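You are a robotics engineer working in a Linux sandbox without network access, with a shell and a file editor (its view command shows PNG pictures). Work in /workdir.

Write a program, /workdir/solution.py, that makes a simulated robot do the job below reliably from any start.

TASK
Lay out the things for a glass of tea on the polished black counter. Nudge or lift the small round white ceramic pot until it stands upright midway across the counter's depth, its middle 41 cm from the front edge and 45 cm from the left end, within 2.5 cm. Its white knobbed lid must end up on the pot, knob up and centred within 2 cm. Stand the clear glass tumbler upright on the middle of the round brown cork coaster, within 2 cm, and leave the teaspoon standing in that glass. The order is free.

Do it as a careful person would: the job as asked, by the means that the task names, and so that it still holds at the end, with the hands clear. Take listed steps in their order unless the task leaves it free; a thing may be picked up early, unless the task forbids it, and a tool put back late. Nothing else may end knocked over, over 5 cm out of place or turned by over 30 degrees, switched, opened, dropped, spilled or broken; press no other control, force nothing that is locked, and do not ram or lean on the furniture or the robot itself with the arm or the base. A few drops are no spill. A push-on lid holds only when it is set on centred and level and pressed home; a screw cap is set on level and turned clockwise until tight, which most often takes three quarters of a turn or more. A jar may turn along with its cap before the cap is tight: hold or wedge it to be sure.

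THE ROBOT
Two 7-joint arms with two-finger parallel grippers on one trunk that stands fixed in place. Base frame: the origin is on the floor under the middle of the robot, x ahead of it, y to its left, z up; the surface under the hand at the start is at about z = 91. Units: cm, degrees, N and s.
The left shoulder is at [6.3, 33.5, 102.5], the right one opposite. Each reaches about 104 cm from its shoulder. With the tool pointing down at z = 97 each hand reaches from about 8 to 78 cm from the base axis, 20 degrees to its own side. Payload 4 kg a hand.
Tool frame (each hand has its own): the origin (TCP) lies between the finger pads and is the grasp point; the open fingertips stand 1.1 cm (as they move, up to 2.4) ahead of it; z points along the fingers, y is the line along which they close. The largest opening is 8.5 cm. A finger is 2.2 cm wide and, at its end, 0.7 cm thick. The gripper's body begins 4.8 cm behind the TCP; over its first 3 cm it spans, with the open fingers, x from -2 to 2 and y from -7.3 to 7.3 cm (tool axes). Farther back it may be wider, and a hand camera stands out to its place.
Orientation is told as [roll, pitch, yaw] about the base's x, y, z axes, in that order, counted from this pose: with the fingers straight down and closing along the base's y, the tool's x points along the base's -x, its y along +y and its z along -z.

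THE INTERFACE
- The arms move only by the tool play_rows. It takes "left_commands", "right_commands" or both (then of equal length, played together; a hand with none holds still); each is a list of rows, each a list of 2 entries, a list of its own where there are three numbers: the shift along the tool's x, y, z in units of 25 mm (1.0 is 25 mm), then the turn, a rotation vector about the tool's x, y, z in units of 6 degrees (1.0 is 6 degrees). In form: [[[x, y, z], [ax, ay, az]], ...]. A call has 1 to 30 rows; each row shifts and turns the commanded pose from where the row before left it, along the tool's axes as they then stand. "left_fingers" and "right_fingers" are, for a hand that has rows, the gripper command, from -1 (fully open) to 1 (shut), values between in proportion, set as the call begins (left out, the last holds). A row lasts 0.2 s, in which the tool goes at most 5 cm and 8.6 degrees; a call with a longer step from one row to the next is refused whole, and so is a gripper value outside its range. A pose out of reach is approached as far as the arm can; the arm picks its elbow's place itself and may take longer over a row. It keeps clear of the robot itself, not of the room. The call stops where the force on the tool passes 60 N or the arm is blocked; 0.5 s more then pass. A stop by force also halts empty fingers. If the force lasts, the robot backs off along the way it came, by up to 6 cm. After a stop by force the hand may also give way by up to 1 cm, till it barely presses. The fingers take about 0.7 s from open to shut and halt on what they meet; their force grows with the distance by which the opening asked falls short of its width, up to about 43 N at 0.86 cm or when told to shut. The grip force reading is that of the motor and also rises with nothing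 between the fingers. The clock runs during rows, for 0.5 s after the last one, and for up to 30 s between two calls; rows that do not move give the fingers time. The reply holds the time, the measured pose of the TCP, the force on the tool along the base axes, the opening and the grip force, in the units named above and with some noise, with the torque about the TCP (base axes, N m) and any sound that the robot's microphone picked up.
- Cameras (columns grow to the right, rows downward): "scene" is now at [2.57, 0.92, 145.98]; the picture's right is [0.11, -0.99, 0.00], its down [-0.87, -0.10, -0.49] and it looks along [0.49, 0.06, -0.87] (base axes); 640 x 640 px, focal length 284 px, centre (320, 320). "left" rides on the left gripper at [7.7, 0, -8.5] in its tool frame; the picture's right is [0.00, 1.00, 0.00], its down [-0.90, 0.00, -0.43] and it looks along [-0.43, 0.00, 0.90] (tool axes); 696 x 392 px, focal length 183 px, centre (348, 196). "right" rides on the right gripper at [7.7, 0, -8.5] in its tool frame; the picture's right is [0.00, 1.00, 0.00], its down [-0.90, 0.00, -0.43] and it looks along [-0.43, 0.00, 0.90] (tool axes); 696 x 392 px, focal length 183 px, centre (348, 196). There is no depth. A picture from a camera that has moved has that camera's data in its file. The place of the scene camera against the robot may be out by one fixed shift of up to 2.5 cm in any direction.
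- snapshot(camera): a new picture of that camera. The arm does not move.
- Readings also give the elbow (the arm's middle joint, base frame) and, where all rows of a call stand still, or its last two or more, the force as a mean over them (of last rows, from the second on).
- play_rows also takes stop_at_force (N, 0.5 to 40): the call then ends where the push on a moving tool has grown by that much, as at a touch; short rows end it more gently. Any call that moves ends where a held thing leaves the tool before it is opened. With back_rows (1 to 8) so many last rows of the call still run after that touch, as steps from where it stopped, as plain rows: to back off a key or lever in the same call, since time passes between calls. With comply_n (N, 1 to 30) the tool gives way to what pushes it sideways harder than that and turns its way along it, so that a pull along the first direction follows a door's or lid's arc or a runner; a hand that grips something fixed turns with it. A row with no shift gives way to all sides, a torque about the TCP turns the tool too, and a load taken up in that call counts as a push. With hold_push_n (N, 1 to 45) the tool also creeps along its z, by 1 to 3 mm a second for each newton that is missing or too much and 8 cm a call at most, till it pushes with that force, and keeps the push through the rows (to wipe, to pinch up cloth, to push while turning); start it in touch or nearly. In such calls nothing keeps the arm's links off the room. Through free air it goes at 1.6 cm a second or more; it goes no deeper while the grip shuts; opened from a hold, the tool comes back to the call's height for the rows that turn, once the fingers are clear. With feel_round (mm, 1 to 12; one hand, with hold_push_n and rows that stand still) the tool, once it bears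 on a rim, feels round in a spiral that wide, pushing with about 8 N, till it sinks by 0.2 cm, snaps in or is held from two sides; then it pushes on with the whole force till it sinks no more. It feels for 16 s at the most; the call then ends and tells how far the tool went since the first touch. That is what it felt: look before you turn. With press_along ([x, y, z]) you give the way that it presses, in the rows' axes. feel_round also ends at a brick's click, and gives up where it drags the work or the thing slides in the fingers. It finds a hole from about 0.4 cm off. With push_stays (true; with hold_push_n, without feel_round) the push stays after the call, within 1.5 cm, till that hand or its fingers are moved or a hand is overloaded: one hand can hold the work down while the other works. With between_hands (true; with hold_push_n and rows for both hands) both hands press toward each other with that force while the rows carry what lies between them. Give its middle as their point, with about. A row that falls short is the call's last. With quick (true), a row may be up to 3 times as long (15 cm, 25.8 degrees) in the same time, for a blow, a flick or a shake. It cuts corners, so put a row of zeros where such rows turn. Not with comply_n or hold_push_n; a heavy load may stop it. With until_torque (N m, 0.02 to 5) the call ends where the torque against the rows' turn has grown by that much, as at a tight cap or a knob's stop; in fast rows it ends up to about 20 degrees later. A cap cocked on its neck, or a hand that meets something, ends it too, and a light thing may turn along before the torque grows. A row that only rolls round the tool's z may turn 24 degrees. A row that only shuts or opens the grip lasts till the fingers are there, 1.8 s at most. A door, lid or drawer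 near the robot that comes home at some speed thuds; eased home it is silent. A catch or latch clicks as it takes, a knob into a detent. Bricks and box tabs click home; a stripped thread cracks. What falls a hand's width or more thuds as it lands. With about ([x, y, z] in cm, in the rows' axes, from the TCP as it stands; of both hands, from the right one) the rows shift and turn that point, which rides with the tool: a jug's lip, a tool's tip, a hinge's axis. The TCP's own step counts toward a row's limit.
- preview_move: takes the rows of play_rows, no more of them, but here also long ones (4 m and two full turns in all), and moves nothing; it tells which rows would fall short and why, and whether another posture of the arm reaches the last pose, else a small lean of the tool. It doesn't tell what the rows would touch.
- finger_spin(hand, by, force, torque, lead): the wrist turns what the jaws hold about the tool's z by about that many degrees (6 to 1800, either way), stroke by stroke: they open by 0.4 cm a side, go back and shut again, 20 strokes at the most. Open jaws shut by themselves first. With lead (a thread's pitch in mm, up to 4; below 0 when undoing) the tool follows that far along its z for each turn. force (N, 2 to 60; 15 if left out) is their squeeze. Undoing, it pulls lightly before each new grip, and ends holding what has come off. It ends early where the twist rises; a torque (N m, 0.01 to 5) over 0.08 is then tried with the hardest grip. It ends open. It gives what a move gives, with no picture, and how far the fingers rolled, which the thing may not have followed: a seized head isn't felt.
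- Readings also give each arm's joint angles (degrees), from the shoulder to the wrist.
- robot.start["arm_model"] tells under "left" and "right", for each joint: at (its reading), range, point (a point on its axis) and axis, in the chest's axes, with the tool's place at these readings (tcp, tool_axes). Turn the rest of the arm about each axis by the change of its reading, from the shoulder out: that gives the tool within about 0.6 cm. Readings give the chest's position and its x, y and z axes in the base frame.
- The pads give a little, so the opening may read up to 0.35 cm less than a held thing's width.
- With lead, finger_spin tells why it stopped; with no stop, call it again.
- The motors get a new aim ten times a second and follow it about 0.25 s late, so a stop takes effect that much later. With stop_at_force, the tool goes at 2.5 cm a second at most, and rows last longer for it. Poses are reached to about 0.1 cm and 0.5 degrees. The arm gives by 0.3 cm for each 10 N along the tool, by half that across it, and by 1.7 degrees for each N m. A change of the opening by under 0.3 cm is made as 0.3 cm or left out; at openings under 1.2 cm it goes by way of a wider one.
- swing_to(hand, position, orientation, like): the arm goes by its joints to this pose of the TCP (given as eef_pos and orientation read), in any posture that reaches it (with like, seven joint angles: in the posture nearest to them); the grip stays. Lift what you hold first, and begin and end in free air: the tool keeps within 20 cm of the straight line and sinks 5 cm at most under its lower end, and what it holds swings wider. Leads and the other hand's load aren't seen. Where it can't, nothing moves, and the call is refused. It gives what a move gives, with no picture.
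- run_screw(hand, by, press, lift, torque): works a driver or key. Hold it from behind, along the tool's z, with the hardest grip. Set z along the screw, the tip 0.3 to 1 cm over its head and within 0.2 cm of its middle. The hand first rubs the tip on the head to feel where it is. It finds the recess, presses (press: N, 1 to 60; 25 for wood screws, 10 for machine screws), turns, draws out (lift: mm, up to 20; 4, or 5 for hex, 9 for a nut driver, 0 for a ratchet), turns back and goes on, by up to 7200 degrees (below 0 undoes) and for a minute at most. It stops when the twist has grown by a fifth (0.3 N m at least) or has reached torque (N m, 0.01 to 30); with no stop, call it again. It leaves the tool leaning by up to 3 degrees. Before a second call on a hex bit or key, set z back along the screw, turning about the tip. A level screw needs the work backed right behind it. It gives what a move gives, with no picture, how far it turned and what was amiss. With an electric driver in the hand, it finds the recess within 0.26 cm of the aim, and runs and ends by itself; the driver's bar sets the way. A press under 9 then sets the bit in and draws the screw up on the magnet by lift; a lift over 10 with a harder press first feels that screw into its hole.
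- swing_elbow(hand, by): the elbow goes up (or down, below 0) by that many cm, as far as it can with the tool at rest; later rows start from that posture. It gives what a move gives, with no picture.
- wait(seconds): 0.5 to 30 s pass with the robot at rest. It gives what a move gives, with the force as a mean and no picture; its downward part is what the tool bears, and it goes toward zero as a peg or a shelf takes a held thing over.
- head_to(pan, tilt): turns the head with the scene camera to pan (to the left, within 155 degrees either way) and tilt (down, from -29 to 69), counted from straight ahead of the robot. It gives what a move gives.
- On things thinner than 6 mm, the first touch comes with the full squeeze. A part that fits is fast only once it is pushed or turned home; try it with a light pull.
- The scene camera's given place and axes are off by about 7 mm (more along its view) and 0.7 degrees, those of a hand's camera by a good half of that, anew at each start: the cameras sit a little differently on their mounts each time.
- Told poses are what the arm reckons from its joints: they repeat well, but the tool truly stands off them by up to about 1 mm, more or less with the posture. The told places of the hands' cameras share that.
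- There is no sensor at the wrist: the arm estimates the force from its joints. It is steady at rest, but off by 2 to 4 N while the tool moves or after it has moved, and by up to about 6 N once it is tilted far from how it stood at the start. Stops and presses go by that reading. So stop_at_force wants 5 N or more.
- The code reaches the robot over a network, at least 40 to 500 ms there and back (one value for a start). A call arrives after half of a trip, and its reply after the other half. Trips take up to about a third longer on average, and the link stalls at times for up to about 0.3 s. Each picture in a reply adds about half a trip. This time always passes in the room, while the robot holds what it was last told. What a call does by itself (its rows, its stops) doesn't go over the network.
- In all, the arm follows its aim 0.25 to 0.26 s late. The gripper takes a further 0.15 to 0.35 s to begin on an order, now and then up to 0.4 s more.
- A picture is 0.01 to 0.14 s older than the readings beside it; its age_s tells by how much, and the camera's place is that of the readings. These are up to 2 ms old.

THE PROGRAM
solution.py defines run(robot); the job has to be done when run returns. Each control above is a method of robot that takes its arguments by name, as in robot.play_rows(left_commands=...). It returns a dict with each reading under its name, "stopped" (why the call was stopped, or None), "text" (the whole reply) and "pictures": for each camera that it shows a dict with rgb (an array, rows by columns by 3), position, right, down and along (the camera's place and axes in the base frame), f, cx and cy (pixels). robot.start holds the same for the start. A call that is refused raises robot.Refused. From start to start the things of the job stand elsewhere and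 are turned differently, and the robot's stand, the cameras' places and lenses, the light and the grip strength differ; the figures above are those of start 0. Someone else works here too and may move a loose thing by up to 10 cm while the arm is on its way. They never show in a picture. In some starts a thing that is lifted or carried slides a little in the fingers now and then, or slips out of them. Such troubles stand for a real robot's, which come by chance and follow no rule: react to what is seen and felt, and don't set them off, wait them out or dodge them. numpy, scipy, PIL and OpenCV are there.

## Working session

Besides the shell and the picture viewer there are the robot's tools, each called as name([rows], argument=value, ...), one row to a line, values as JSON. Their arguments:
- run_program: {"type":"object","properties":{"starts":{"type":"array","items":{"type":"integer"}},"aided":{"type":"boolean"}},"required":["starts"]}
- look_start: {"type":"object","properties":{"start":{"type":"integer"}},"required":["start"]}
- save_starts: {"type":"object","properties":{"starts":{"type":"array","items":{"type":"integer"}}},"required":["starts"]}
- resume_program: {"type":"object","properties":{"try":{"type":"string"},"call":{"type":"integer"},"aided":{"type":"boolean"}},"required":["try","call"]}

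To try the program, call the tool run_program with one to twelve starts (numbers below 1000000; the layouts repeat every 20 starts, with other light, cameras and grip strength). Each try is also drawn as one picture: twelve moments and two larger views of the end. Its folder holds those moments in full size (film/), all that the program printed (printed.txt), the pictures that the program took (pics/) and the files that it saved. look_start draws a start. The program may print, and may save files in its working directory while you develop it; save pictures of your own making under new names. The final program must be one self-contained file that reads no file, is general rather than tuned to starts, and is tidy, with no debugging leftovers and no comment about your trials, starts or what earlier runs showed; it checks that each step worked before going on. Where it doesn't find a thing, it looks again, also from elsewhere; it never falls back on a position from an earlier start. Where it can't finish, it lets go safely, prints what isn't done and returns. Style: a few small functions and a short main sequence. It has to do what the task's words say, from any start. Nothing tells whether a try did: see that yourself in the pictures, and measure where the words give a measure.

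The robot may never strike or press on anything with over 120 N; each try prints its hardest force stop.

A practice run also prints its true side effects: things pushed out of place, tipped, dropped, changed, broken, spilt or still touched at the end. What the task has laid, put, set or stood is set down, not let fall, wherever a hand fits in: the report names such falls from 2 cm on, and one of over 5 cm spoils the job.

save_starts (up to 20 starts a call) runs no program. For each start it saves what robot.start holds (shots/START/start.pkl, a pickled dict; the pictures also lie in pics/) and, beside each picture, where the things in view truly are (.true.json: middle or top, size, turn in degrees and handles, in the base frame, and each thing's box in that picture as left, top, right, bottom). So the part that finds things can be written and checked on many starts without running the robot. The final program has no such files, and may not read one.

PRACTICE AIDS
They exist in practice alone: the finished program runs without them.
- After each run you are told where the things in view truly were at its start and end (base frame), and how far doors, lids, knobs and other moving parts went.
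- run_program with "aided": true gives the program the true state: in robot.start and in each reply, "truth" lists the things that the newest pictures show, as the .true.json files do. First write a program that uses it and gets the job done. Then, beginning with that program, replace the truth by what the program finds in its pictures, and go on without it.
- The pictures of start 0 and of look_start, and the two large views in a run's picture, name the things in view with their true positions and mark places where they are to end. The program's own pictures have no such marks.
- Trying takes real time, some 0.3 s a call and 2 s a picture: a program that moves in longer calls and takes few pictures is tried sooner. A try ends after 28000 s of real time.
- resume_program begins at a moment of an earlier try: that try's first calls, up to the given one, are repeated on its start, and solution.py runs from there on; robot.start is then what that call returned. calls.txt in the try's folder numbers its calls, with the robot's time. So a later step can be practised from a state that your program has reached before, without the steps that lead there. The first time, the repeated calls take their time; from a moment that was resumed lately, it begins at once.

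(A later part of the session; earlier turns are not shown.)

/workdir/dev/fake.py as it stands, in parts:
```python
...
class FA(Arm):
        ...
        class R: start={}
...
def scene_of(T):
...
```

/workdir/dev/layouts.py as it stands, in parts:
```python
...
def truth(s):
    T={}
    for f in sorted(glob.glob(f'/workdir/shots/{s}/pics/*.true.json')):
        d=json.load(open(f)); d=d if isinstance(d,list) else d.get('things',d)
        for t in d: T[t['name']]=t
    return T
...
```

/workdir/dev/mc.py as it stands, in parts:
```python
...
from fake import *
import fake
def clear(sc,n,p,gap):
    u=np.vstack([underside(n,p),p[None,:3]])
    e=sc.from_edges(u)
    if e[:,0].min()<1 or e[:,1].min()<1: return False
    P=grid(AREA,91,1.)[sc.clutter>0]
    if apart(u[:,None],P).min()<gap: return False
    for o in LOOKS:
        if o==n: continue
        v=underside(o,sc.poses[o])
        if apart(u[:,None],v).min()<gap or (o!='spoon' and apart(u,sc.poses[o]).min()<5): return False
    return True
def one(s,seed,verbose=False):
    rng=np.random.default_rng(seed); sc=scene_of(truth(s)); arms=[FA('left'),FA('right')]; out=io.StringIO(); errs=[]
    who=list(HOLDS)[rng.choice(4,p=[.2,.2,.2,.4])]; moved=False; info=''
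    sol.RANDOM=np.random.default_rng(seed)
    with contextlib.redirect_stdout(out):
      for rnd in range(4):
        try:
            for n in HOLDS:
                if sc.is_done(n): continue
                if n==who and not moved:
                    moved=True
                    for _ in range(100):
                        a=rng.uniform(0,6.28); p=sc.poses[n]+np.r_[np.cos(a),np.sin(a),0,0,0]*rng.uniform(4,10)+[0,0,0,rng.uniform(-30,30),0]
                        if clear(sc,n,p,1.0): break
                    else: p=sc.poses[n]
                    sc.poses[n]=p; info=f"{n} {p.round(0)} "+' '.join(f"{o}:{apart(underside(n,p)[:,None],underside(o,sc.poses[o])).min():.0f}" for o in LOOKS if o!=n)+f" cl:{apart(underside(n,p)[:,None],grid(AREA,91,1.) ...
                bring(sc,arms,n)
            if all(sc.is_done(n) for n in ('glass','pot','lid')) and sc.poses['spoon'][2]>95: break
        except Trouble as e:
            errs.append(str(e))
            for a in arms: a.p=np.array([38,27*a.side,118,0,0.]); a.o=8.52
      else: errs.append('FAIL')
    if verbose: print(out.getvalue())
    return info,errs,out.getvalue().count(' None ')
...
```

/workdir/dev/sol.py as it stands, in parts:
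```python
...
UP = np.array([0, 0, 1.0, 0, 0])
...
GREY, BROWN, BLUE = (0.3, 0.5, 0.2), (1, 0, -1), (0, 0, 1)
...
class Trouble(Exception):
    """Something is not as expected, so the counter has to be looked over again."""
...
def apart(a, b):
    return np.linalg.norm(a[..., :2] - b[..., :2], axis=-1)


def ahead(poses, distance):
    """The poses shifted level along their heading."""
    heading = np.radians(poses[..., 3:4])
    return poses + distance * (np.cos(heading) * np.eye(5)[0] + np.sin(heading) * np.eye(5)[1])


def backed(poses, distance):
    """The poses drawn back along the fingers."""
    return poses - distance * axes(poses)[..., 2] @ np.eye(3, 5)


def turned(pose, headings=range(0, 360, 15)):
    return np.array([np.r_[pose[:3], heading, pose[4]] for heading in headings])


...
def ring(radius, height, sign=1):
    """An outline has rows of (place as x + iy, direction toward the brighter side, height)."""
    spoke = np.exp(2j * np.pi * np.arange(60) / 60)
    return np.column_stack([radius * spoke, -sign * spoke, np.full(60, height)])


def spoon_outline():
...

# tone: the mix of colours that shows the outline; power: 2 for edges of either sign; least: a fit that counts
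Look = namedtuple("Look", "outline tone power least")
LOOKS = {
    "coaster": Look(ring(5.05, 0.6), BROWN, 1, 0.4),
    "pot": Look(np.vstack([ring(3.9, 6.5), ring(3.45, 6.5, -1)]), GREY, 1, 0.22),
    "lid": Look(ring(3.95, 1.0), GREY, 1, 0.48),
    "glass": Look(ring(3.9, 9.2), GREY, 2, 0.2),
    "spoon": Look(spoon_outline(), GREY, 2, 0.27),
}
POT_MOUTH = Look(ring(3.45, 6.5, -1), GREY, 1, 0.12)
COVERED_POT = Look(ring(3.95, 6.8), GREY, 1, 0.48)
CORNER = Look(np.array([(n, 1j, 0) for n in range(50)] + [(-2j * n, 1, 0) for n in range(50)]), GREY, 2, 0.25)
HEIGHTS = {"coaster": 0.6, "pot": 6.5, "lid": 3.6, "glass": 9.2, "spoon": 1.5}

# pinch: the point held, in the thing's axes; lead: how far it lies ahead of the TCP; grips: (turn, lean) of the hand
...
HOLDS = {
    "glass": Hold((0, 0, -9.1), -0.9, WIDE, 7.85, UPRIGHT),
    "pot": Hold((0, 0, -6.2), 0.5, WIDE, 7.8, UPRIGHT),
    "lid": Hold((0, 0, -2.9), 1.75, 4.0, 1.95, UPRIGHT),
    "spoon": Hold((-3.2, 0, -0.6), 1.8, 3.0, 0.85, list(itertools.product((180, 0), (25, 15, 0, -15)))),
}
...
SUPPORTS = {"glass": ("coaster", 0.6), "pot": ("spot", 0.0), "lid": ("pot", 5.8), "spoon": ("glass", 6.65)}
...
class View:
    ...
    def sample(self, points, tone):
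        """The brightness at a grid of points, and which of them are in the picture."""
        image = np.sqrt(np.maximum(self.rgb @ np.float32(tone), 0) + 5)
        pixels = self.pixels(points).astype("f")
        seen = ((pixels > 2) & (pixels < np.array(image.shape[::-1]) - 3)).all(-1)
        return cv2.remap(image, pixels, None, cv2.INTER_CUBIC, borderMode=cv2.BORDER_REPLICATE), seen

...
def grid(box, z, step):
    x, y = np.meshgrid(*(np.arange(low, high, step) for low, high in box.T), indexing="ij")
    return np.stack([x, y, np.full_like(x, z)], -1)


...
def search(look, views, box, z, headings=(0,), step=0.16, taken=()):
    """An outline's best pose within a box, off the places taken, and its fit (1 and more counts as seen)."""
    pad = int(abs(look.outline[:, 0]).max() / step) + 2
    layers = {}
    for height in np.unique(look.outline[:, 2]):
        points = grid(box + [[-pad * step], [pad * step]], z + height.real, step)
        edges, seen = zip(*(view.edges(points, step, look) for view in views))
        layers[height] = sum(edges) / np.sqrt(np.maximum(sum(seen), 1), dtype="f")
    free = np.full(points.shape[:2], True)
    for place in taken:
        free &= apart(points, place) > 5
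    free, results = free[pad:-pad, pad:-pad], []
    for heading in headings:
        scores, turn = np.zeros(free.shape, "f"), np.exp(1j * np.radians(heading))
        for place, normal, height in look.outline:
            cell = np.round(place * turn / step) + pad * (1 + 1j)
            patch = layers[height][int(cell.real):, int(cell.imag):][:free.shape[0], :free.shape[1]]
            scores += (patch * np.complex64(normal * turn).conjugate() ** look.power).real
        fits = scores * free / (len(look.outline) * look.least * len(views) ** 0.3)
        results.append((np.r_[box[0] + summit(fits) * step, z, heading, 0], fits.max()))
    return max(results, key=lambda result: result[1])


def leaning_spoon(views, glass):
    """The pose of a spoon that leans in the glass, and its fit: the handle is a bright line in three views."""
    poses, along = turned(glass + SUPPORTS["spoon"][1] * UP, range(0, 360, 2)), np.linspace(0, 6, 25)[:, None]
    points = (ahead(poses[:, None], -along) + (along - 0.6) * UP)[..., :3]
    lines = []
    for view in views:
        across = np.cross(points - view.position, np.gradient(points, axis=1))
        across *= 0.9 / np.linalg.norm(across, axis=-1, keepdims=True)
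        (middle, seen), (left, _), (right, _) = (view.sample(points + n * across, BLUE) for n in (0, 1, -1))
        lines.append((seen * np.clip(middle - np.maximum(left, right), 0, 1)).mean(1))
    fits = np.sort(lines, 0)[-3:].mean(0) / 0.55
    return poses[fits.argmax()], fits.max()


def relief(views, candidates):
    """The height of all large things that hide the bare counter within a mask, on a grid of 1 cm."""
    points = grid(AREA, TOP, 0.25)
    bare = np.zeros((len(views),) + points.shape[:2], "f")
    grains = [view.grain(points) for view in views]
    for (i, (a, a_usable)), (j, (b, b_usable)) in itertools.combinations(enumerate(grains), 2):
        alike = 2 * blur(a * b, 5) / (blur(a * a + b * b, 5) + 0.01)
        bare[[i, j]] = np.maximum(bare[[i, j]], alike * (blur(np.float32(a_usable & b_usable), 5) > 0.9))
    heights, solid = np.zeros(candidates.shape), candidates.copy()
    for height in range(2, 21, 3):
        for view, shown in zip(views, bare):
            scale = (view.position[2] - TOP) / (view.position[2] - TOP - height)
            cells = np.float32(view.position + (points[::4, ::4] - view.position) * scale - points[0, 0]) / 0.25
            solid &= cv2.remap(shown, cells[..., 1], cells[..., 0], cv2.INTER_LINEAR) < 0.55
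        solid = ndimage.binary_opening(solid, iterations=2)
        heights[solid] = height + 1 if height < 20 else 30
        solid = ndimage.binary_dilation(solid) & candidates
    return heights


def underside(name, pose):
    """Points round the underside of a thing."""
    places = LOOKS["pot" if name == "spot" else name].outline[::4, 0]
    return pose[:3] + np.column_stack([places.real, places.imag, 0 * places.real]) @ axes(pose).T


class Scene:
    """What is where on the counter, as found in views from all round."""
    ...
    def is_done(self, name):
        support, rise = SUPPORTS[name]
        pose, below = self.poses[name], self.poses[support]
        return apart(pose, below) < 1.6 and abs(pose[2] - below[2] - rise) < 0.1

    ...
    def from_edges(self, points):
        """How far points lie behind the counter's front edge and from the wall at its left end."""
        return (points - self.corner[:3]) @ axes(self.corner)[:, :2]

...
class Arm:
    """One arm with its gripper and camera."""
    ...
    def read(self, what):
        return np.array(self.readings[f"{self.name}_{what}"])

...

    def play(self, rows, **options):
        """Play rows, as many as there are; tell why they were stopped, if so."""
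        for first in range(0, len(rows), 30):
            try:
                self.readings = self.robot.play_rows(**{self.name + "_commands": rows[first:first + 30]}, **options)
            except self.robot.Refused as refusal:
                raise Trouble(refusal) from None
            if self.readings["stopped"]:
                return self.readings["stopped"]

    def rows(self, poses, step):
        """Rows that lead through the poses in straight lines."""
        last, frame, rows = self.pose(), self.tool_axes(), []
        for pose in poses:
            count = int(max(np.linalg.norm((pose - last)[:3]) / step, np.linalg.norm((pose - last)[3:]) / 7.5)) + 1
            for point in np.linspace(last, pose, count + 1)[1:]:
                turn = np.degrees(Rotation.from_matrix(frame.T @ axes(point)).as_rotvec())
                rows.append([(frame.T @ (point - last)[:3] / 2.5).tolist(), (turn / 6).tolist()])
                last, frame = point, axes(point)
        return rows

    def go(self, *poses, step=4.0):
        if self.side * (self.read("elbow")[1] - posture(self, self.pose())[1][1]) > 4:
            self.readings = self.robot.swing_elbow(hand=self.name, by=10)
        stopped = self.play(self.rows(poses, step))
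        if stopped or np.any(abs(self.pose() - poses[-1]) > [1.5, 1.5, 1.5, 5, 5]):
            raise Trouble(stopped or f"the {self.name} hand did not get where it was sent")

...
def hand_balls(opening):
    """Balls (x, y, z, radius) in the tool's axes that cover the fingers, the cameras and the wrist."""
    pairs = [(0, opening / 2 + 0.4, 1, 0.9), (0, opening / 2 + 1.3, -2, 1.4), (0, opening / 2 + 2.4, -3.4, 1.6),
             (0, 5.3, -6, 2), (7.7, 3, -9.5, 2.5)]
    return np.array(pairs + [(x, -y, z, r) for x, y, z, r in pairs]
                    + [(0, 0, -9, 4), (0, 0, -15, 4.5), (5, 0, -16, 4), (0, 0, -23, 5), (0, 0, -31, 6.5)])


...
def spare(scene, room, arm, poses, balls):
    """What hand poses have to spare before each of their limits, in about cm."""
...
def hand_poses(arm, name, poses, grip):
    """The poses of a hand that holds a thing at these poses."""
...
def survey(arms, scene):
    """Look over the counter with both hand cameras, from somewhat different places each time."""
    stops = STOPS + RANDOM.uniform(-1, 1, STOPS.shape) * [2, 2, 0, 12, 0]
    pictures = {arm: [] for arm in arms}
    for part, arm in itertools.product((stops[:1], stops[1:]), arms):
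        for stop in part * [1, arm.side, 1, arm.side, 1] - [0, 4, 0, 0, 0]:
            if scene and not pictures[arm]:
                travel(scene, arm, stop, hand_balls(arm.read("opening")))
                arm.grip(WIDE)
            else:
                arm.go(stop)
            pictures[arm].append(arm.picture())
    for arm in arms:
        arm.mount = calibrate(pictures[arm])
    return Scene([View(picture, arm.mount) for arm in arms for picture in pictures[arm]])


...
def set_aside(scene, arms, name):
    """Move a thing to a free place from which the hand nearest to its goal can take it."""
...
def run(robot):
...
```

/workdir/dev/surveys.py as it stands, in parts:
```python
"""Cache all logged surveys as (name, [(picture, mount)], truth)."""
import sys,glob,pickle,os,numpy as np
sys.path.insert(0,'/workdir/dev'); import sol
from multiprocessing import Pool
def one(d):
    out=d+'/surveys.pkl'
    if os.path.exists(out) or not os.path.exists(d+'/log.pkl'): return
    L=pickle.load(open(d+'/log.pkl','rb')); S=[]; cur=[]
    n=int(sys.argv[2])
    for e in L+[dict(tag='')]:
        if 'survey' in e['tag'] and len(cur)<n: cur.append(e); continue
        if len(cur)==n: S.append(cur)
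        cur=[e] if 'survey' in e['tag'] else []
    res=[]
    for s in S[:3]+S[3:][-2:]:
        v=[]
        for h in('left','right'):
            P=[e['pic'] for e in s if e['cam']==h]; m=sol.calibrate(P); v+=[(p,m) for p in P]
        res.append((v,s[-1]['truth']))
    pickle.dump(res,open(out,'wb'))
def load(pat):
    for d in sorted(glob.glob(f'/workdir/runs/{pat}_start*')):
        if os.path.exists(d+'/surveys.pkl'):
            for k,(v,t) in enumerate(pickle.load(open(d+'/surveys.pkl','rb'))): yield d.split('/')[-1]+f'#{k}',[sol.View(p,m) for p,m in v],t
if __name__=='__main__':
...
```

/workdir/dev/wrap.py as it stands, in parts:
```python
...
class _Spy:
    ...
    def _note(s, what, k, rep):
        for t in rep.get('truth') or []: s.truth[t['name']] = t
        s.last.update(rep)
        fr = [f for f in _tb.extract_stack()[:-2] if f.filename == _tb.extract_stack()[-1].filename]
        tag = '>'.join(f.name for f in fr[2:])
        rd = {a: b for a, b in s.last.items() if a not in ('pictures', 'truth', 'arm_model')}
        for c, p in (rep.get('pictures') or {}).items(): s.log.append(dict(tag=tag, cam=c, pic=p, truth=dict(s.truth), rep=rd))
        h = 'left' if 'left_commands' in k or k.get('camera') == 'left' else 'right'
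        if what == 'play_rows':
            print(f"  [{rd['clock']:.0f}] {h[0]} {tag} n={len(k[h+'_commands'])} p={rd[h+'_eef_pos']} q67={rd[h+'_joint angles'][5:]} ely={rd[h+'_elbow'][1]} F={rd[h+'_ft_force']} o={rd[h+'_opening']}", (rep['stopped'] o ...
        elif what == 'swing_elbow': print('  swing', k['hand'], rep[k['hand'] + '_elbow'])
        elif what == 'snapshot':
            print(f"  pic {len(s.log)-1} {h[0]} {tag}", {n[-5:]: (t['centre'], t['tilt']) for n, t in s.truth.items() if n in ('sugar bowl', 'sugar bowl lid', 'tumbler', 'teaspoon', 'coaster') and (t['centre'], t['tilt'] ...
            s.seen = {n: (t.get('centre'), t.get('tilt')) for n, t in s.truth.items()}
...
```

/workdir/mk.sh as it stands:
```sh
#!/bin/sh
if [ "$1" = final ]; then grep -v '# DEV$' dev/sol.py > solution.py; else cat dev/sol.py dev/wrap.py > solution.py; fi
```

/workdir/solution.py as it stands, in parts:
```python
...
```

```bash
cd /workdir && python3 - <<'E'
s=open('dev/sol.py').read()
def rep(a,b,n=1):
    global s
    assert s.count(a)>=1,a
    s=s.replace(a,b)
rep('''# tone: the mix of colours that shows the outline; power: 2 for edges of either sign; least: a fit that counts
Look = namedtuple("Look", "outline tone power least")
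LOOKS = {
    "coaster": Look(ring(5.05, 0.6), BROWN, 1, 0.4),
    "pot": Look(np.vstack([ring(3.9, 6.5), ring(3.45, 6.5, -1)]), GREY, 1, 0.22),
    "lid": Look(ring(3.95, 1.0), GREY, 1, 0.48),
    "glass": Look(ring(3.9, 9.2), GREY, 2, 0.2),
    "spoon": Look(spoon_outline(), GREY, 2, 0.27),
}
POT_MOUTH = Look(ring(3.45, 6.5, -1), GREY, 1, 0.12)
COVERED_POT = Look(ring(3.95, 6.8), GREY, 1, 0.48)
CORNER = Look(np.array([(n, 1j, 0) for n in range(50)] + [(-2j * n, 1, 0) for n in range(50)]), GREY, 2, 0.25)
''','''# tone: the mix of colours that shows the outline; power: 2 for edges of either sign;
# near, far: the least score that counts, in one close view and in the views from all round
Look = namedtuple("Look", "outline tone power near far")
LOOKS = {
    "coaster": Look(ring(5.05, 0.6), BROWN, 1, 0.38, 0.8),
    "pot": Look(np.vstack([ring(3.9, 6.5), ring(3.45, 6.5, -1)]), GREY, 1, 0.22, 0.44),
    "lid": Look(ring(3.95, 1.0), GREY, 1, 0.45, 0.92),
    "glass": Look(ring(3.9, 9.2), GREY, 2, 0.2, 0.4),
    "spoon": Look(spoon_outline(), GREY, 2, 0.27, 0.7),
}
POT_MOUTH = Look(ring(3.45, 6.5, -1), GREY, 1, 0.12, 0.24)
COVERED_POT = Look(ring(3.95, 6.8), GREY, 1, 0.45, 0.92)
CORNER = Look(np.array([(n, 1j, 0) for n in range(50)] + [(-2j * n, 1, 0) for n in range(50)]), GREY, 2, 0.25, 0.5)
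''')
rep("(len(look.outline) * look.least * len(views) ** 0.3)","(len(look.outline) * (look.far if len(views) > 1 else look.near))")
a=s.index("def leaning_spoon"); b=s.index("def relief")
s=s[:a]+'''def leaning_spoon(views, glass):
    """The pose of a spoon that leans in the glass, and its fit: three views show its handle as a line over the rim."""
    rim = ahead(turned(glass + HEIGHTS["glass"] * UP, range(0, 360, 2)), -3.3)[:, None]
    along, lines = np.linspace(-3, 4.5, 25)[:, None], []
    points = np.vstack([ahead(rim, -along * np.cos(slope)) + along * np.sin(slope) * UP
                        for slope in np.radians([45, 60, 75])])[..., :3]
    for view in views:
        across = np.cross(points - view.position, np.gradient(points, axis=1))
        across *= 0.9 / np.linalg.norm(across, axis=-1, keepdims=True)
        (middle, seen), (left, _), (right, _) = (view.sample(points + n * across, BLUE) for n in (0, 1, -1))
        bright, dark = middle - np.maximum(left, right), np.minimum(left, right) - middle
        lines.append((seen * np.clip([bright, dark], 0, 1.5)).mean(-1).max(0))
    fits = np.sort(lines, 0)[-3:].mean(0) / 0.9
    return np.r_[glass[:2], glass[2] + SUPPORTS["spoon"][1], 2 * fits.argmax() % 360, 0], fits.max()


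'''+s[b:]
a=s.index("    def play(self"); b=s.index("    def rows(self")
s=s[:a]+'''    def order(self, control, **options):
        """Give the robot an order; tell why it was stopped, if so."""
        try:
            self.readings = control(**options)
        except self.robot.Refused as refusal:
            raise Trouble(refusal) from None
        return self.readings["stopped"]

    def play(self, rows, **options):
        for first in range(0, len(rows), 30):
            stopped = self.order(self.robot.play_rows, **{self.name + "_commands": rows[first:first + 30]}, **options)
            if stopped:
                return stopped

    def untwist(self):
        """Turn the upper arm back about its own axis, in free air: twisted, it lets the elbow swing far out."""
        turn, tilt, twist, elbow, _, bend, roll = self.read("joint angles").tolist()
        if abs(twist) > 25:
            self.order(self.robot.swing_to, hand=self.name, position=self.read("eef_pos").tolist(),
                       orientation=self.read("orientation").tolist(), like=[turn - twist, tilt, 0, elbow, 0, bend, roll])

'''+s[b:]
rep("self.readings = self.robot.swing_elbow(hand=self.name, by=10)","self.order(self.robot.swing_elbow, hand=self.name, by=10)")
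rep('''            else:
                arm.go(stop)
''','''            else:
                arm.untwist()
                arm.go(stop)
''')
open('dev/sol.py','w').write(s)
w=open('dev/wrap.py').read()
w=w.replace("        elif what == 'snapshot':","        elif what == 'swing_to': print('  untwist', k['hand'], k['like'], rep[k['hand'] + '_joint angles'], rep[k['hand'] + '_elbow'], rep['stopped'])\n        elif what == 'snapshot':")
w=w.replace("q67={rd[h+'_joint angles'][5:]}","q3={rd[h+'_joint angles'][2]} q67={rd[h+'_joint angles'][5:]}")
open('dev/wrap.py','w').write(w)
E
cat > dev/t_scenes.py <<'E'
"""Build Scenes from all logged surveys, compare with the truth, keep the first of each run."""
import sys,io,contextlib,pickle; sys.path.insert(0,'/workdir/dev')
import surveys,sol; from sol import *
NAME={'pot':'sugar bowl','lid':'sugar bowl lid','glass':'tumbler','coaster':'coaster','spoon':'teaspoon'}
keep={}
for name,views,t in surveys.load(sys.argv[1]):
    out=io.StringIO()
    try:
        with contextlib.redirect_stdout(out): sc=Scene(views)
    except Trouble as e: print(name,e,out.getvalue().splitlines()[-1:]); continue
    fits=[max(map(float,l.split(']')[-1].split()[:2])) for l in out.getvalue().splitlines()]
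    print(name,fits,out.getvalue().splitlines()[-1].split(']')[-1],[round(float(apart(sc.poses[n],np.array(t[NAME[n]]['centre']))),1) for n in LOOKS],''.join(n[0] for n in HOLDS if sc.is_done(n)),t['teaspoon']['centre'][2],flush=True)
    if name.endswith('#0'): keep[int(name.split('start')[1][:-2])%20]=(sc.__dict__,t)
pickle.dump(keep,open(f'dev/scenes{sys.argv[1]}.pkl','wb'))
E
(python3 dev/t_scenes.py 012 > /tmp/a.txt &  python3 dev/t_scenes.py 014 > /tmp/b.txt; wait); cat /tmp/a.txt /tmp/b.txt
```

```text
012_start50#0 [2.98, 3.01, 2.02, 2.1, 1.48]  1.48 0.8 [0.1, 0.1, 0.1, 0.1, 0.0]  91.8
012_start50#1 [2.57, 1.42, 1.78, 2.63, 1.65]  0.77 1.65 [0.1, 0.1, 0.1, 0.2, 1.5] gpls 98.7
012_start51#0 [2.87, 2.86, 1.84, 2.7, 1.44]  1.44 0.62 [0.2, 0.2, 0.2, 0.2, 0.3]  91.8
012_start51#1 [2.65, 1.51, 1.85, 3.15, 1.4]  1.4 0.85 [0.3, 0.1, 0.2, 0.2, 0.3] gpl 91.8
012_start51#2 [2.5, 1.67, 2.07, 2.33, 1.67]  0.76 1.67 [0.3, 0.2, 0.3, 0.2, 1.9] gpls 98.7
012_start52#0 [2.57, 2.92, 2.24, 2.36, 1.32]  1.32 0.71 [0.2, 0.1, 0.1, 0.1, 0.1]  91.8
012_start52#1 [2.32, 2.58, 2.27, 2.65, 1.61]  1.61 0.68 [0.2, 0.2, 0.1, 0.1, 0.1] g 91.8
012_start52#2 [2.5, 1.53, 1.89, 3.11, 2.06]  2.06 0.57 [0.3, 0.1, 0.1, 0.1, 0.0] gpl 91.8
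012_start52#3 [2.33, 1.52, 1.91, 2.02, 1.64]  0.82 1.64 [0.3, 0.1, 0.2, 0.1, 1.8] gpls 98.7
012_start53#0 [2.92, 2.64, 2.15, 2.01, 2.03]  2.03 0.71 [0.0, 0.1, 0.1, 0.1, 0.0]  91.8
012_start53#1 [2.95, 2.49, 1.91, 1.44, 2.04]  2.04 0.56 [0.0, 0.1, 0.1, 0.2, 0.1]  91.8
012_start53#2 [2.39, 1.8, 2.23, 2.34, 1.53]  0.81 1.53 [0.1, 0.1, 0.1, 0.1, 1.7] gpls 98.7
012_start54#0 [1.75, 2.86, 2.08, 1.94, 1.49]  1.49 0.72 [0.4, 0.2, 0.1, 0.1, 0.3]  91.8
012_start54#1 [1.71, 2.6, 2.12, 2.01, 1.44]  1.44 0.61 [0.3, 0.2, 0.1, 0.1, 0.2]  91.8
012_start54#2 [1.95, 1.32, 1.64, 1.38, 1.22]  0.77 1.22 [0.4, 0.1, 0.1, 0.2, 1.8] gpls 98.7
012_start55#0 [2.98, 2.12, 2.2, 1.55, 1.43]  1.43 0.64 [0.1, 0.2, 0.1, 0.1, 0.1]  91.8
012_start55#1 [2.53, 1.57, 1.97, 2.58, 1.56]  0.72 1.56 [0.1, 0.3, 0.2, 0.1, 1.6] gpls 98.7
012_start56#0 [2.43, 3.19, 2.36, 2.45, 1.86]  1.86 0.71 [0.1, 0.1, 0.1, 0.1, 0.1]  91.8
012_start56#1 [2.44, 1.53, 1.93, 2.44, 1.71]  1.71 0.7 [0.2, 0.1, 0.1, 0.1, 0.1] gpl 91.8
012_start56#2 [2.54, 1.54, 1.92, 2.79, 1.71]  1.71 0.68 [0.2, 0.1, 0.1, 0.1, 0.2] gpl 91.8
012_start56#3 [2.31, 1.59, 1.99, 1.57, 1.3]  0.78 1.3 [0.2, 0.1, 0.1, 0.1, 1.8] gpls 99.0
012_start57#0 [2.57, 2.68, 2.41, 1.58, 1.69]  1.69 0.72 [0.1, 0.1, 0.1, 0.2, 0.1]  91.8
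012_start57#1 [2.55, 2.78, 2.13, 2.0, 1.55]  1.55 0.62 [0.0, 0.1, 0.1, 0.1, 0.1]  91.8
012_start57#2 [2.43, 1.9, 2.37, 1.81, 1.67]  0.87 1.67 [0.1, 0.1, 0.1, 0.1, 1.6] gpls 98.7
012_start58#0 [2.67, 2.65, 2.45, 2.18, 1.38]  1.38 0.48 [0.2, 0.1, 0.1, 0.0, 0.1]  91.8
012_start58#1 [2.53, 1.66, 2.07, 2.64, 1.52]  1.52 0.66 [0.2, 0.2, 0.1, 0.1, 0.1] gpl 91.8
012_start58#2 [2.42, 1.73, 2.15, 2.21, 1.63]  0.78 1.63 [0.2, 0.2, 0.1, 0.0, 1.6] gpls 98.7
012_start59#0 [2.65, 2.71, 2.3, 1.94, 1.32]  1.32 0.66 [0.1, 0.2, 0.1, 0.1, 0.1]  91.8
012_start59#1 [2.34, 1.65, 2.03, 2.05, 1.67]  0.71 1.67 [0.2, 0.1, 0.1, 0.0, 1.6] gpls 98.7
014_start60#0 [2.59, 3.04, 2.2, 1.83, 1.29]  1.29 0.9 [0.0, 0.0, 0.1, 0.0, 0.1]  91.8
014_start60#1 [2.51, 1.85, 2.31, 2.27, 1.35]  0.8 1.35 [0.1, 0.1, 0.1, 0.1, 1.6] gpls 98.7
014_start61#0 [2.85, 3.0, 2.01, 1.7, 1.78]  1.78 0.85 [0.1, 0.1, 0.0, 0.0, 0.4]  91.8
014_start61#1 [2.51, 1.92, 2.38, 2.41, 1.66]  0.77 1.66 [0.1, 0.1, 0.1, 0.0, 1.7] gpls 98.7
014_start62#0 [2.56, 2.04, 2.12, 1.97, 1.64]  1.64 0.59 [0.1, 0.2, 0.1, 0.1, 0.2]  91.8
014_start62#1 [2.35, 1.81, 1.93, 2.42, 1.64]  1.64 0.74 [0.2, 0.1, 0.1, 0.0, 0.2] gp 91.8
014_start62#2 [2.41, 1.27, 1.59, 1.75, 1.67]  0.75 1.67 [0.2, 0.2, 0.2, 0.0, 1.7] gpls 98.7
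014_start63#0 [2.82, 3.09, 2.2, 1.77, 1.94]  1.94 0.84 [0.1, 0.1, 0.1, 0.0, 0.2]  91.8
014_start63#1 [2.49, 1.96, 2.41, 2.08, 1.65]  0.75 1.65 [0.2, 0.1, 0.0, 0.2, 1.6] gpls 98.7
014_start64#0 [2.95, 2.78, 1.78, 2.23, 1.46]  1.46 0.6 [0.1, 0.2, 0.1, 0.0, 0.2]  91.8
014_start64#1 [2.67, 1.78, 2.2, 2.52, 1.64]  0.75 1.64 [0.2, 0.1, 0.1, 0.0, 1.7] gpls 98.7
014_start65#0 [2.82, 2.95, 2.53, 2.25, 1.63]  1.63 0.55 [0.0, 0.1, 0.0, 0.1, 0.2]  91.8
014_start65#1 [2.43, 1.82, 2.23, 2.02, 1.67]  0.81 1.67 [0.1, 0.1, 0.1, 0.2, 1.5] gpls 98.7
014_start66#0 [2.71, 3.17, 2.46, 2.2, 1.7]  1.7 0.78 [0.0, 0.1, 0.1, 0.1, 0.1]  91.8
014_start66#1 [2.66, 1.7, 2.12, 2.99, 1.75]  1.75 0.6 [0.1, 0.2, 0.1, 0.1, 0.1] gpl 91.8
014_start66#2 [2.44, 1.73, 2.16, 2.0, 1.65]  0.76 1.65 [0.1, 0.2, 0.1, 0.0, 1.6] gpls 98.7
014_start67#0 [2.61, 3.05, 2.1, 1.78, 1.5]  1.5 0.85 [0.1, 0.1, 0.0, 0.0, 0.1]  91.8
014_start67#1 [2.69, 3.08, 1.91, 2.43, 1.41]  1.41 0.55 [0.1, 0.1, 0.0, 0.1, 0.1]  91.8
014_start67#2 [2.53, 1.86, 2.31, 2.48, 1.36]  1.36 0.77 [0.1, 0.1, 0.0, 0.0, 0.1] gpl 91.8
014_start67#3 [2.41, 1.85, 2.27, 2.23, 1.49]  0.83 1.49 [0.1, 0.1, 0.0, 0.0, 2.9] gpls 99.8
014_start67#4 [2.42, 1.76, 2.16, 1.87, 1.16]  0.87 1.16 [0.2, 0.1, 0.1, 0.1, 2.9] gpls 99.8
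014_start68#0 [2.92, 2.8, 2.41, 1.91, 1.59]  1.59 0.95 [0.1, 0.1, 0.1, 0.1, 0.1]  91.8
014_start68#1 [2.74, 2.99, 2.41, 2.89, 1.44]  1.44 0.63 [0.1, 0.1, 0.1, 0.1, 0.2] g 91.8
014_start68#2 [2.71, 1.91, 2.33, 2.4, 1.67]  0.83 1.67 [0.1, 0.1, 0.0, 0.1, 1.7] gpls 98.7
014_start69#0 [2.61, 2.76, 1.55, 2.5, 1.71]  1.71 0.75 [0.1, 0.1, 0.0, 0.1, 0.1]  91.8
014_start69#1 [2.59, 2.66, 1.45, 2.65, 1.75]  1.75 0.73 [0.1, 0.0, 0.1, 0.2, 0.1] g 91.8
014_start69#2 [2.39, 1.7, 2.1, 2.37, 1.56]  1.56 0.58 [0.2, 0.2, 0.2, 0.2, 0.1] gpl 91.8
014_start69#3 [2.23, 1.57, 1.93, 1.79, 1.67]  0.82 1.67 [0.1, 0.1, 0.1, 0.2, 1.7] gpls 98.7
```

```bash
cd /workdir && python3 - <<'E'
s=open('dev/mc.py').read()
s=s.replace("import fake\n","""import fake,pickle,copy
REAL={**pickle.load(open('dev/scenes012.pkl','rb')),**pickle.load(open('dev/scenes014.pkl','rb'))}
def real(s):
    sc=Scene.__new__(Scene); sc.__dict__=copy.deepcopy(REAL[s][0]); sc.confirm=lambda n,v:np.zeros(5); return sc
""").replace("sc=scene_of(truth(s)); arms","sc=real(s); M=np.array(REAL[s][1]['mortar']['centre']); arms")
s=s.replace("""    P=grid(AREA,91,1.)[sc.clutter>0]
    if apart(u[:,None],P).min()<gap: return False
""","""    if apart(u,sc.M).min()<6.5+gap or apart(u,sc.M+[2,11.5,0]).min()<3+gap or e[:,0].max()>47: return False
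""").replace("arms=[FA('left'),FA('right')]; out","sc.M=M; arms=[FA('left'),FA('right')]; out")
s=s.replace("""cl:{apart(underside(n,p)[:,None],grid(AREA,91,1.)[sc.clutter>0]).min():.0f}\"""","""mortar:{apart(underside(n,p),M).min()-6.5:.0f} edges {sc.from_edges(p[:3]).round()}\"""")
open('dev/mc.py','w').write(s)
E
(OMP_NUM_THREADS=1 timeout 570 python3 dev/mc.py 0 160 > /tmp/mc1.txt 2>&1 & OMP_NUM_THREADS=1 timeout 570 python3 dev/mc.py 160 320 > /tmp/mc2.txt 2>&1; wait); cat /tmp/mc1.txt /tmp/mc2.txt | cut -c1-230
```

```text
10 10 spoon [ 58.  29.  91. 143.   0.] coaster:25 pot:11 lid:11 glass:26 mortar:5 edges [25. 31.] 4 ['no hand can take the spoon', 'no hand can take the spoon', 'no hand can take the spoon', 'no hand can take the spoon', 'FAIL']
31 11 spoon [ 45.  30.  91. 162.   0.] coaster:49 pot:21 lid:21 glass:50 mortar:2 edges [17. 25.] 4 ['no hand can take the spoon', 'no hand can take the spoon', 'no hand can take the spoon', 'no hand can take the spoon', 'FAIL']
92 12 spoon [ 47.  46.  91. 262.   0.] coaster:52 pot:40 lid:40 glass:53 mortar:10 edges [9. 8.] 4 ['no hand can take the spoon', 'no hand can take the spoon', 'no hand can take the spoon', 'no hand can take the spoon', 'FAIL']
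141 1 spoon [38. 42. 91. 81.  0.] coaster:58 pot:33 lid:33 glass:59 mortar:6 edges [15. 13.] 4 ['no hand can take the spoon', 'no hand can take the spoon', 'no hand can take the spoon', 'no hand can take the spoon', 'FAIL']
159 19 spoon [43. 39. 91. 98.  0.] coaster:60 pot:29 lid:29 glass:61 mortar:5 edges [15. 16.] 4 ['no hand can take the spoon', 'no hand can take the spoon', 'no hand can take the spoon', 'no hand can take the spoon', 'FAIL']
174 14 spoon [ 56.  30.  91. 103.   0.] coaster:54 pot:14 lid:14 glass:55 mortar:6 edges [23. 30.] 4 ['no hand can take the spoon', 'no hand can take the spoon', 'no hand can take the spoon', 'no hand can take the spoon', 'FAIL']
178 18 spoon [39. 44. 91. 26.  0.] coaster:72 pot:39 lid:39 glass:73 mortar:8 edges [11. 11.] 4 ['no hand can take the spoon', 'no hand can take the spoon', 'no hand can take the spoon', 'no hand can take the spoon', 'FAIL']
218 18 spoon [ 45.  45.  91. -12.   0.] coaster:71 pot:33 lid:33 glass:72 mortar:2 edges [17. 10.] 4 ['no hand can take the spoon', 'no hand can take the spoon', 'no hand can take the spoon', 'no hand can take the spoon', 'FAIL']
278 18 spoon [39. 46. 91. 22.  0.] coaster:74 pot:41 lid:41 glass:76 mortar:9 edges [11.  8.] 4 ['no hand can take the spoon', 'no hand can take the spoon', 'no hand can take the spoon', 'no hand can take the spoon', 'FAIL']
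```

```bash
cd /workdir && cat > /tmp/t.py <<'E'
import sys; sys.path.insert(0,'/workdir/dev')
from mc import *
np.set_printoptions(suppress=True,linewidth=200)
H=HOLDS['spoon']
for s,p in((10,[58,29,91,143,0]),(11,[45,30,91,162,0]),(12,[47,46,91,262,0]),(1,[38,42,91,81,0]),(19,[43,39,91,98,0]),(14,[56,30,91,103,0]),(18,[39,44,91,26,0]),(18,[45,45,91,-12,0]),(18,[39,46,91,22,0])):
    sc=real(s); sc.poses['spoon']=np.array(p,float); print(s,p,REAL[s][1]['mortar']['centre'])
    room=sc.room('spoon'); arm=FA('left')
    for px in(-5.5,-3.2,0.5,4.9):
        sol.HOLDS['spoon']=H._replace(pinch=(px,0,-.6)); R=[]
        for g in itertools.product((180,0),(40,25,15,0,-15,-30)):
            h=hand_poses(arm,'spoon',sc.poses['spoon'][None],g)
            m=spare(sc,room,arm,np.array([h+UP,backed(h,7)]),hand_balls(3.0 if px<4 else 4.5)).min((0,1)); R.append((round(m.min(),1),g,int(m.argmin())))
        print('   ',px,*[(float(a),b,c) for a,b,c in sorted(R)[::-1][:2]])
sc=real(10); i=np.argwhere(sc.clutter>0); print(sc.clutter[69-15-12:69-15+8,36+65-13:36+65+20].astype(int))
E
python3 /tmp/t.py
```

```text
10 [58, 29, 91, 143, 0] [69.0, 35.9, 95.5]
    -5.5 (-1.0, (180, -30), 9) (-1.0, (0, -30), 9)
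    -3.2 (0.4, (180, -30), 9) (0.4, (0, -30), 9)
    0.5 (1.5, (0, -15), 9) (1.0, (0, -30), 9)
    4.9 (0.4, (180, 0), 9) (0.4, (0, 0), 9)
11 [45, 30, 91, 162, 0] [53.1, 36.0, 95.5]
    -5.5 (-2.0, (0, -15), 9) (-2.0, (0, -30), 9)
    -3.2 (-1.4, (0, -30), 9) (-2.0, (0, -15), 9)
    0.5 (0.5, (0, -30), 3) (-1.1, (0, -15), 4)
    4.9 (-0.6, (0, -15), 4) (-0.7, (180, -30), 1)
12 [47, 46, 91, 262, 0] [64.0, 36.0, 95.5]
    -5.5 (-0.8, (0, -30), 9) (-2.5, (180, -30), 9)
    -3.2 (0.8, (0, -30), 9) (-0.4, (0, -15), 9)
    0.5 (1.5, (0, -15), 9) (1.4, (180, -30), 9)
    4.9 (1.5, (180, -15), 9) (1.5, (0, -15), 9)
1 [38, 42, 91, 81, 0] [49.9, 36.0, 95.5]
    -5.5 (0.7, (0, 40), 9) (-0.2, (180, 25), 9)
    -3.2 (-0.6, (0, 40), 9) (-0.9, (180, 40), 9)
    0.5 (-0.7, (180, 0), 9) (-1.2, (180, 15), 9)
    4.9 (-0.1, (180, 15), 9) (-0.5, (180, 25), 9)
19 [43, 39, 91, 98, 0] [55.9, 36.0, 95.5]
    -5.5 (0.7, (0, 40), 9) (-0.2, (180, 25), 9)
    -3.2 (0.3, (180, -15), 9) (0.0, (0, -15), 9)
    0.5 (1.0, (0, 0), 9) (0.6, (180, 0), 9)
    4.9 (1.4, (180, 0), 6) (1.4, (0, 25), 9)
14 [56, 30, 91, 103, 0] [69.0, 30.8, 95.5]
    -5.5 (0.7, (180, 40), 2) (0.7, (0, 40), 2)
    -3.2 (0.1, (180, 40), 9) (0.1, (0, 40), 9)
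    0.5 (0.5, (180, -15), 9) (0.5, (0, -15), 9)
    4.9 (1.5, (180, -15), 9) (1.5, (0, 0), 9)
18 [39, 44, 91, 26, 0] [56.2, 36.0, 95.5]
    -5.5 (-1.5, (180, 15), 4) (-1.6, (0, 15), 9)
    -3.2 (-0.5, (180, 25), 1) (-1.6, (0, 25), 9)
    0.5 (-1.5, (180, 25), 9) (-2.0, (180, 15), 4)
    4.9 (-2.0, (180, 25), 9) (-2.3, (180, 15), 4)
18 [45, 45, 91, -12, 0] [56.2, 36.0, 95.5]
    -5.5 (-2.5, (180, -30), 9) (-2.5, (0, -30), 9)
    -3.2 (-2.3, (0, -15), 9) (-2.5, (180, -30), 9)
    0.5 (-2.5, (180, -15), 9) (-2.5, (180, -30), 9)
    4.9 (-1.6, (0, 0), 9) (-2.0, (180, -30), 9)
18 [39, 46, 91, 22, 0] [56.2, 36.0, 95.5]
    -5.5 (-2.0, (0, 25), 9) (-2.5, (0, 15), 9)
    -3.2 (-2.5, (0, 25), 9) (-2.5, (0, 15), 9)
    0.5 (-2.5, (0, 25), 9) (-3.3, (0, 15), 9)
    4.9 (-2.8, (180, 40), 1) (-2.9, (0, 40), 4)
[[ 0  0  0  0  0  0  0  0  0  0  0  0  0  0  0  0  0  0  0  0  0  0  0  0  0  0  0  0  0  0  0 30 30]
 [ 0  0  0  0  0  0  0  0  0  0  0  0  0  0  0  0  0  0  0  0  0  0  0  0  0  0  0  0  0  0  0 30 30]
 [ 0  0  0  0  0  0  0  0  0  0  0  0  0  0  0  0  0  0  0  0  0  0  0  0  0  0  0  0  0  0  0  0 30]
 [ 0  0  0  0  0  0  0  0  0  0  0  0  0  0  0  0  0  0  0  0  0  0  0  0  0  0  0  0  0  0  0  0 30]
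 [ 0  0  0  0  0  0  0  0  0  0  0  0  0  0  0  0  0  0  0  0  0  0  0  0  0  0  0  0  0  0  0 30 30]
 [ 0  0  0  0  0  0  0  0  0  0  0  0  0  0  0  0  0  0  0  0  0  0  0  0  0  0  0  0  0  0  0 30 30]
 [ 0  0  0  0  0  0  0  0  0  0 15 12  0  0  0  0  0  0  0  0  0  0  0  0  0  0  0  0  0  0  0 30 30]
 [ 0  0  0  0  0  0  0  0  0 15 15 15 12 12  6  0  0  0  3  3  0  0  0  0  0  0  0  0  0  0  0 30 30]
 [ 0  0  0  0  0  0  0  0 15 15 15 15 15 12 12  9  0  3  3  3  3  3  0  0  0  0  0  0  0  0  0 30 30]
 [ 0  0  0  0  0  0  0 15 15 15 15 15 12 12 12 12  9  9  3  3  3  3  3  0  0  0  0  0  0  0  0 30 30]
 [ 0  0  0  0  0  0 15 15 15 15 15 15 15 12 12 12 12  9  9  3  6  6  3  3  0  0  0  0  0  0  0 30 30]
 [ 0  0  0  0  0  0 15 15 15 15 15 15 15 12 12 12 12  9  9  9  6  6  6  0  3  0  0  0  0  0  0 30 30]
 [ 0  0  0  0  0  0 12 15 15 15 15 15 12 12 12 12 12  9  9  9  9  6  6  6  3  3  0  0  0  0  0 30 30]
 [ 0  0  0  0  0 12 12 12 15 15 15 12 12 12 12 12 12 12  9  9  9  9  6  6  6  3  3  0  0  0  0 30 30]
 [ 0  0  0  0  0 12 12 12 12 15 12 12 12 12 12 12 12  9  9  9  9  9  6  6  6  6  3  3  3  0  0 30 30]
 [ 0  0  0  0  0 12 12 12 12 12 12 12 12 12 12 12 12  9  9  9  9  9  6  6  6  6  6  3  3  3  0 30 30]
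 [ 0  0  0  0  0  3 12 12 12 12 12 12 12 12 12 12 12  9  9  9  9  9  6  6  6  6  6  3  3  3  3 30 30]
 [ 0  0  0  0  0  0  9 12  9  9 12 12 12 12 12 12  9  9  9  9  9  9  6  6  6  6  6  3  3  3  3 30 30]
 [ 0  0  0  0  0  0  9  9  9  9  9  9  9 12 12  9  9  9  9  9  9  9  6  6  6  6  6  3  3  3  3 30 30]
 [ 0  0  0  0  0  0  0  9  9  9  9  9  9  9  9  9  9  9  9  9  9  6  6  6  6  6  6  3  3  3  3 30 30]]
```

```bash
cd /workdir && cat > dev/t_paths.py <<'E'


# ---- test of rare paths: supports "not seen" once each; then the covered pot and the filled glass are set aside ----
_confirm, _failed = Scene.confirm, set()
def _c(self, name, view):
    import traceback
    if any(f.name == 'place' for f in traceback.extract_stack()) and name not in _failed:
        _failed.add(name); raise Trouble('TEST: support ' + name)
    return _confirm(self, name, view)
Scene.confirm = _c
_main = run
def run(robot):
    _main(robot)
    arms = [Arm(robot, "left"), Arm(robot, "right")]
    for a in arms: a.readings = robot.last
    scene = survey(arms, None)
    for n in ('pot', 'glass'):
        old = scene.poses[n].copy(); riders = [r for r in HOLDS if SUPPORTS[r][0] == n]
        try: set_aside(scene, arms, n)
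        except Trouble as t: print('set aside', n, t)
        scene = survey(arms, scene)
    robot.start = dict(robot.last)
    _main(robot)
E
cat dev/sol.py dev/t_paths.py dev/wrap.py > solution.py; awk 'length>120 && !/# DEV/ {print FILENAME": "FNR": "length}' dev/sol.py
```

```text
dev/sol.py: 393: 121
dev/sol.py: 420: 121
dev/sol.py: 666: 127
```

run_program(starts=[70,73,75], aided=true)

```text
start 70: the program ran to its end; ended at 720 s after 395 calls; force stops 0; side effects: none; picture: runs/016_start70/film.png
truly, at the start (base frame, cm): sugar bowl middle [41.5, 9.5, 94.2], turned -169.0 degrees; granite counter top [72.0, -35.0, 91.0], turned -90.0 degrees; sugar bowl lid middle [48.8, 34.5, 92.8], turned 119.0 degrees; tumbler middle [44.7, -33.8, 95.6], turned 94.0 degrees; coaster middle [51.2, -3.3, 91.3], turned 74.0 degrees; teaspoon middle [55.8, 20.1, 91.8], turned 162.0 degrees; glass top [44.7, -33.8, 92.2], turned 94.0 degrees; mortar middle [69.0, 35.9, 95.5], turned -90.0 degrees; grinder dial middle [80.2, -11.9, 98.2], turned to 0.0 degrees (shut 0.0, open 144.0); top drawer middle [57.2, 29.0, 77.9], slid to 0.0 (shut 0.0, open 47.5)
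truly, at the end (base frame, cm): sugar bowl middle [74.3, 14.6, 94.2], turned -168.0 degrees; granite counter top [72.0, -35.0, 91.0], turned -90.0 degrees; sugar bowl lid middle [74.3, 14.6, 98.6], turned 74.0 degrees; tumbler middle [51.4, -3.3, 96.2], turned 159.0 degrees; coaster middle [51.2, -3.3, 91.3], turned 74.0 degrees; teaspoon middle [52.6, -4.5, 98.7], turned 137.0 degrees; glass top [51.4, -3.3, 92.8], turned 159.0 degrees; mortar middle [69.0, 35.9, 95.5], turned -90.0 degrees; top drawer middle [57.2, 29.0, 77.9], slid to 0.0 (shut 0.0, open 47.5)
truly, parts that move: grinder dial turns from 0 (shut) to 144 (open) degrees: 0 at the start, 0 to 0 on the way, 0 at the end; top drawer slides from 0 (shut) to 475 (open) mm: 0 at the start, 0 to 0 on the way, 0 at the end; kettle switch turns from 0 (shut) to 14 (open) degrees: 0 at the start, 0 to 0 on the way, 0 at the end; kettle lid turns from 0 (shut) to 82 (open) degrees: -0 at the start, -0 to -0 on the way, -0 at the end; second drawer slides from 0 (shut) to 475 (open) mm: 0 at the start, 0 to 0 on the way, 0 at the end; timer dial turns from 0 (shut) to 355 (open) degrees: 0 at the start, 0 to 0 on the way, 0 at the end
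Looking again: TEST: support coaster
Looking again: TEST: support pot
Looking again: TEST: support glass
All is laid out.
All is laid out.

start 73: the program ran to its end; ended at 766 s after 398 calls; force stops 0; side effects: none; picture: runs/016_start73/film.png
truly, at the start (base frame, cm): sugar bowl middle [66.4, -10.6, 94.2], turned 179.0 degrees; granite counter top [67.0, -40.0, 91.0], turned -90.0 degrees; sugar bowl lid middle [39.2, 0.9, 92.8], turned -177.0 degrees; tumbler middle [49.4, -39.4, 95.6], turned -96.0 degrees; coaster middle [39.0, -20.4, 91.3], turned -166.0 degrees; teaspoon middle [40.3, 20.3, 91.8], turned -80.0 degrees; glass top [49.4, -39.4, 92.2], turned -96.0 degrees; mortar middle [64.0, 23.2, 95.5], turned -90.0 degrees; grinder dial middle [75.2, -16.9, 98.2], turned to 0.0 degrees (shut 0.0, open 144.0); grinder jar middle [81.9, -11.1, 110.9], turned 115.0 degrees; grinder jar lid middle [82.9, -13.3, 117.2], turned 115.0 degrees; top drawer middle [52.2, 24.0, 77.9], slid to 0.0 (shut 0.0, open 47.5); pestle middle [66.0, 34.7, 92.9], turned -2.0 degrees
truly, at the end (base frame, cm): sugar bowl middle [69.2, 9.5, 94.2], turned -136.0 degrees; granite counter top [67.0, -40.0, 91.0], turned -90.0 degrees; sugar bowl lid middle [69.2, 9.4, 98.6], turned -147.0 degrees; tumbler middle [38.9, -20.3, 96.2], turned -67.0 degrees; coaster middle [39.0, -20.4, 91.3], turned -166.0 degrees; teaspoon middle [39.5, -21.9, 98.7], turned 106.0 degrees; glass top [38.9, -20.3, 92.8], turned -67.0 degrees; mortar middle [64.0, 23.2, 95.5], turned -90.0 degrees; pestle middle [66.0, 34.7, 92.9], turned -2.0 degrees; top drawer middle [52.2, 24.0, 77.9], slid to 0.0 (shut 0.0, open 47.5)
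truly, parts that move: grinder dial turns from 0 (shut) to 144 (open) degrees: 0 at the start, 0 to 0 on the way, 0 at the end; top drawer slides from 0 (shut) to 475 (open) mm: 0 at the start, 0 to 0 on the way, 0 at the end; kettle switch turns from 0 (shut) to 14 (open) degrees: 0 at the start, 0 to 0 on the way, 0 at the end; kettle lid turns from 0 (shut) to 82 (open) degrees: -0 at the start, -0 to -0 on the way, -0 at the end; timer dial turns from 0 (shut) to 355 (open) degrees: 0 at the start, 0 to 0 on the way, 0 at the end; second drawer slides from 0 (shut) to 475 (open) mm: 0 at the start, 0 to 0 on the way, 0 at the end
Looking again: TEST: support coaster
Looking again: TEST: support pot
Looking again: TEST: support glass
All is laid out.
All is laid out.

start 75: the program ran to its end; ended at 721 s after 400 calls; force stops 0; side effects: none; picture: runs/016_start75/film.png
truly, at the start (base frame, cm): sugar bowl middle [69.0, -4.9, 94.2], turned -90.0 degrees; granite counter top [72.0, -40.0, 91.0], turned -90.0 degrees; sugar bowl lid middle [50.1, 10.0, 92.8], turned -86.0 degrees; tumbler middle [51.9, -42.1, 95.6], turned 167.0 degrees; coaster middle [44.3, -27.7, 91.3], turned 86.0 degrees; teaspoon middle [63.5, 12.2, 91.8], turned 62.0 degrees; glass top [51.9, -42.1, 92.2], turned 167.0 degrees; mortar middle [69.0, 28.7, 95.5], turned -90.0 degrees; top drawer middle [57.2, 24.0, 77.9], slid to 0.0 (shut 0.0, open 47.5)
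truly, at the end (base frame, cm): sugar bowl middle [74.5, 9.4, 94.2], turned -94.0 degrees; granite counter top [72.0, -40.0, 91.0], turned -90.0 degrees; sugar bowl lid middle [74.5, 9.4, 98.6], turned -71.0 degrees; tumbler middle [44.2, -27.7, 96.2], turned 116.0 degrees; coaster middle [44.3, -27.7, 91.3], turned 86.0 degrees; teaspoon middle [42.7, -28.2, 98.7], turned 17.0 degrees; glass top [44.2, -27.7, 92.8], turned 116.0 degrees; mortar middle [69.0, 28.7, 95.5], turned -90.0 degrees; pestle middle [71.0, 40.2, 92.9], turned -2.0 degrees; top drawer middle [57.2, 24.0, 77.9], slid to 0.0 (shut 0.0, open 47.5)
truly, parts that move: top drawer slides from 0 (shut) to 475 (open) mm: 0 at the start, 0 to 0 on the way, 0 at the end; grinder dial turns from 0 (shut) to 144 (open) degrees: 0 at the start, 0 to 0 on the way, 0 at the end; kettle lid turns from 0 (shut) to 82 (open) degrees: -0 at the start, -0 to -0 on the way, -0 at the end; kettle switch turns from 0 (shut) to 14 (open) degrees: 0 at the start, 0 to 0 on the way, 0 at the end; timer dial turns from 0 (shut) to 355 (open) degrees: 0 at the start, 0 to 0 on the way, 0 at the end; second drawer slides from 0 (shut) to 475 (open) mm: 0 at the start, 0 to 0 on the way, 0 at the end
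Looking again: TEST: support coaster
Looking again: TEST: support pot
Looking again: TEST: support glass
All is laid out.
All is laid out.
```

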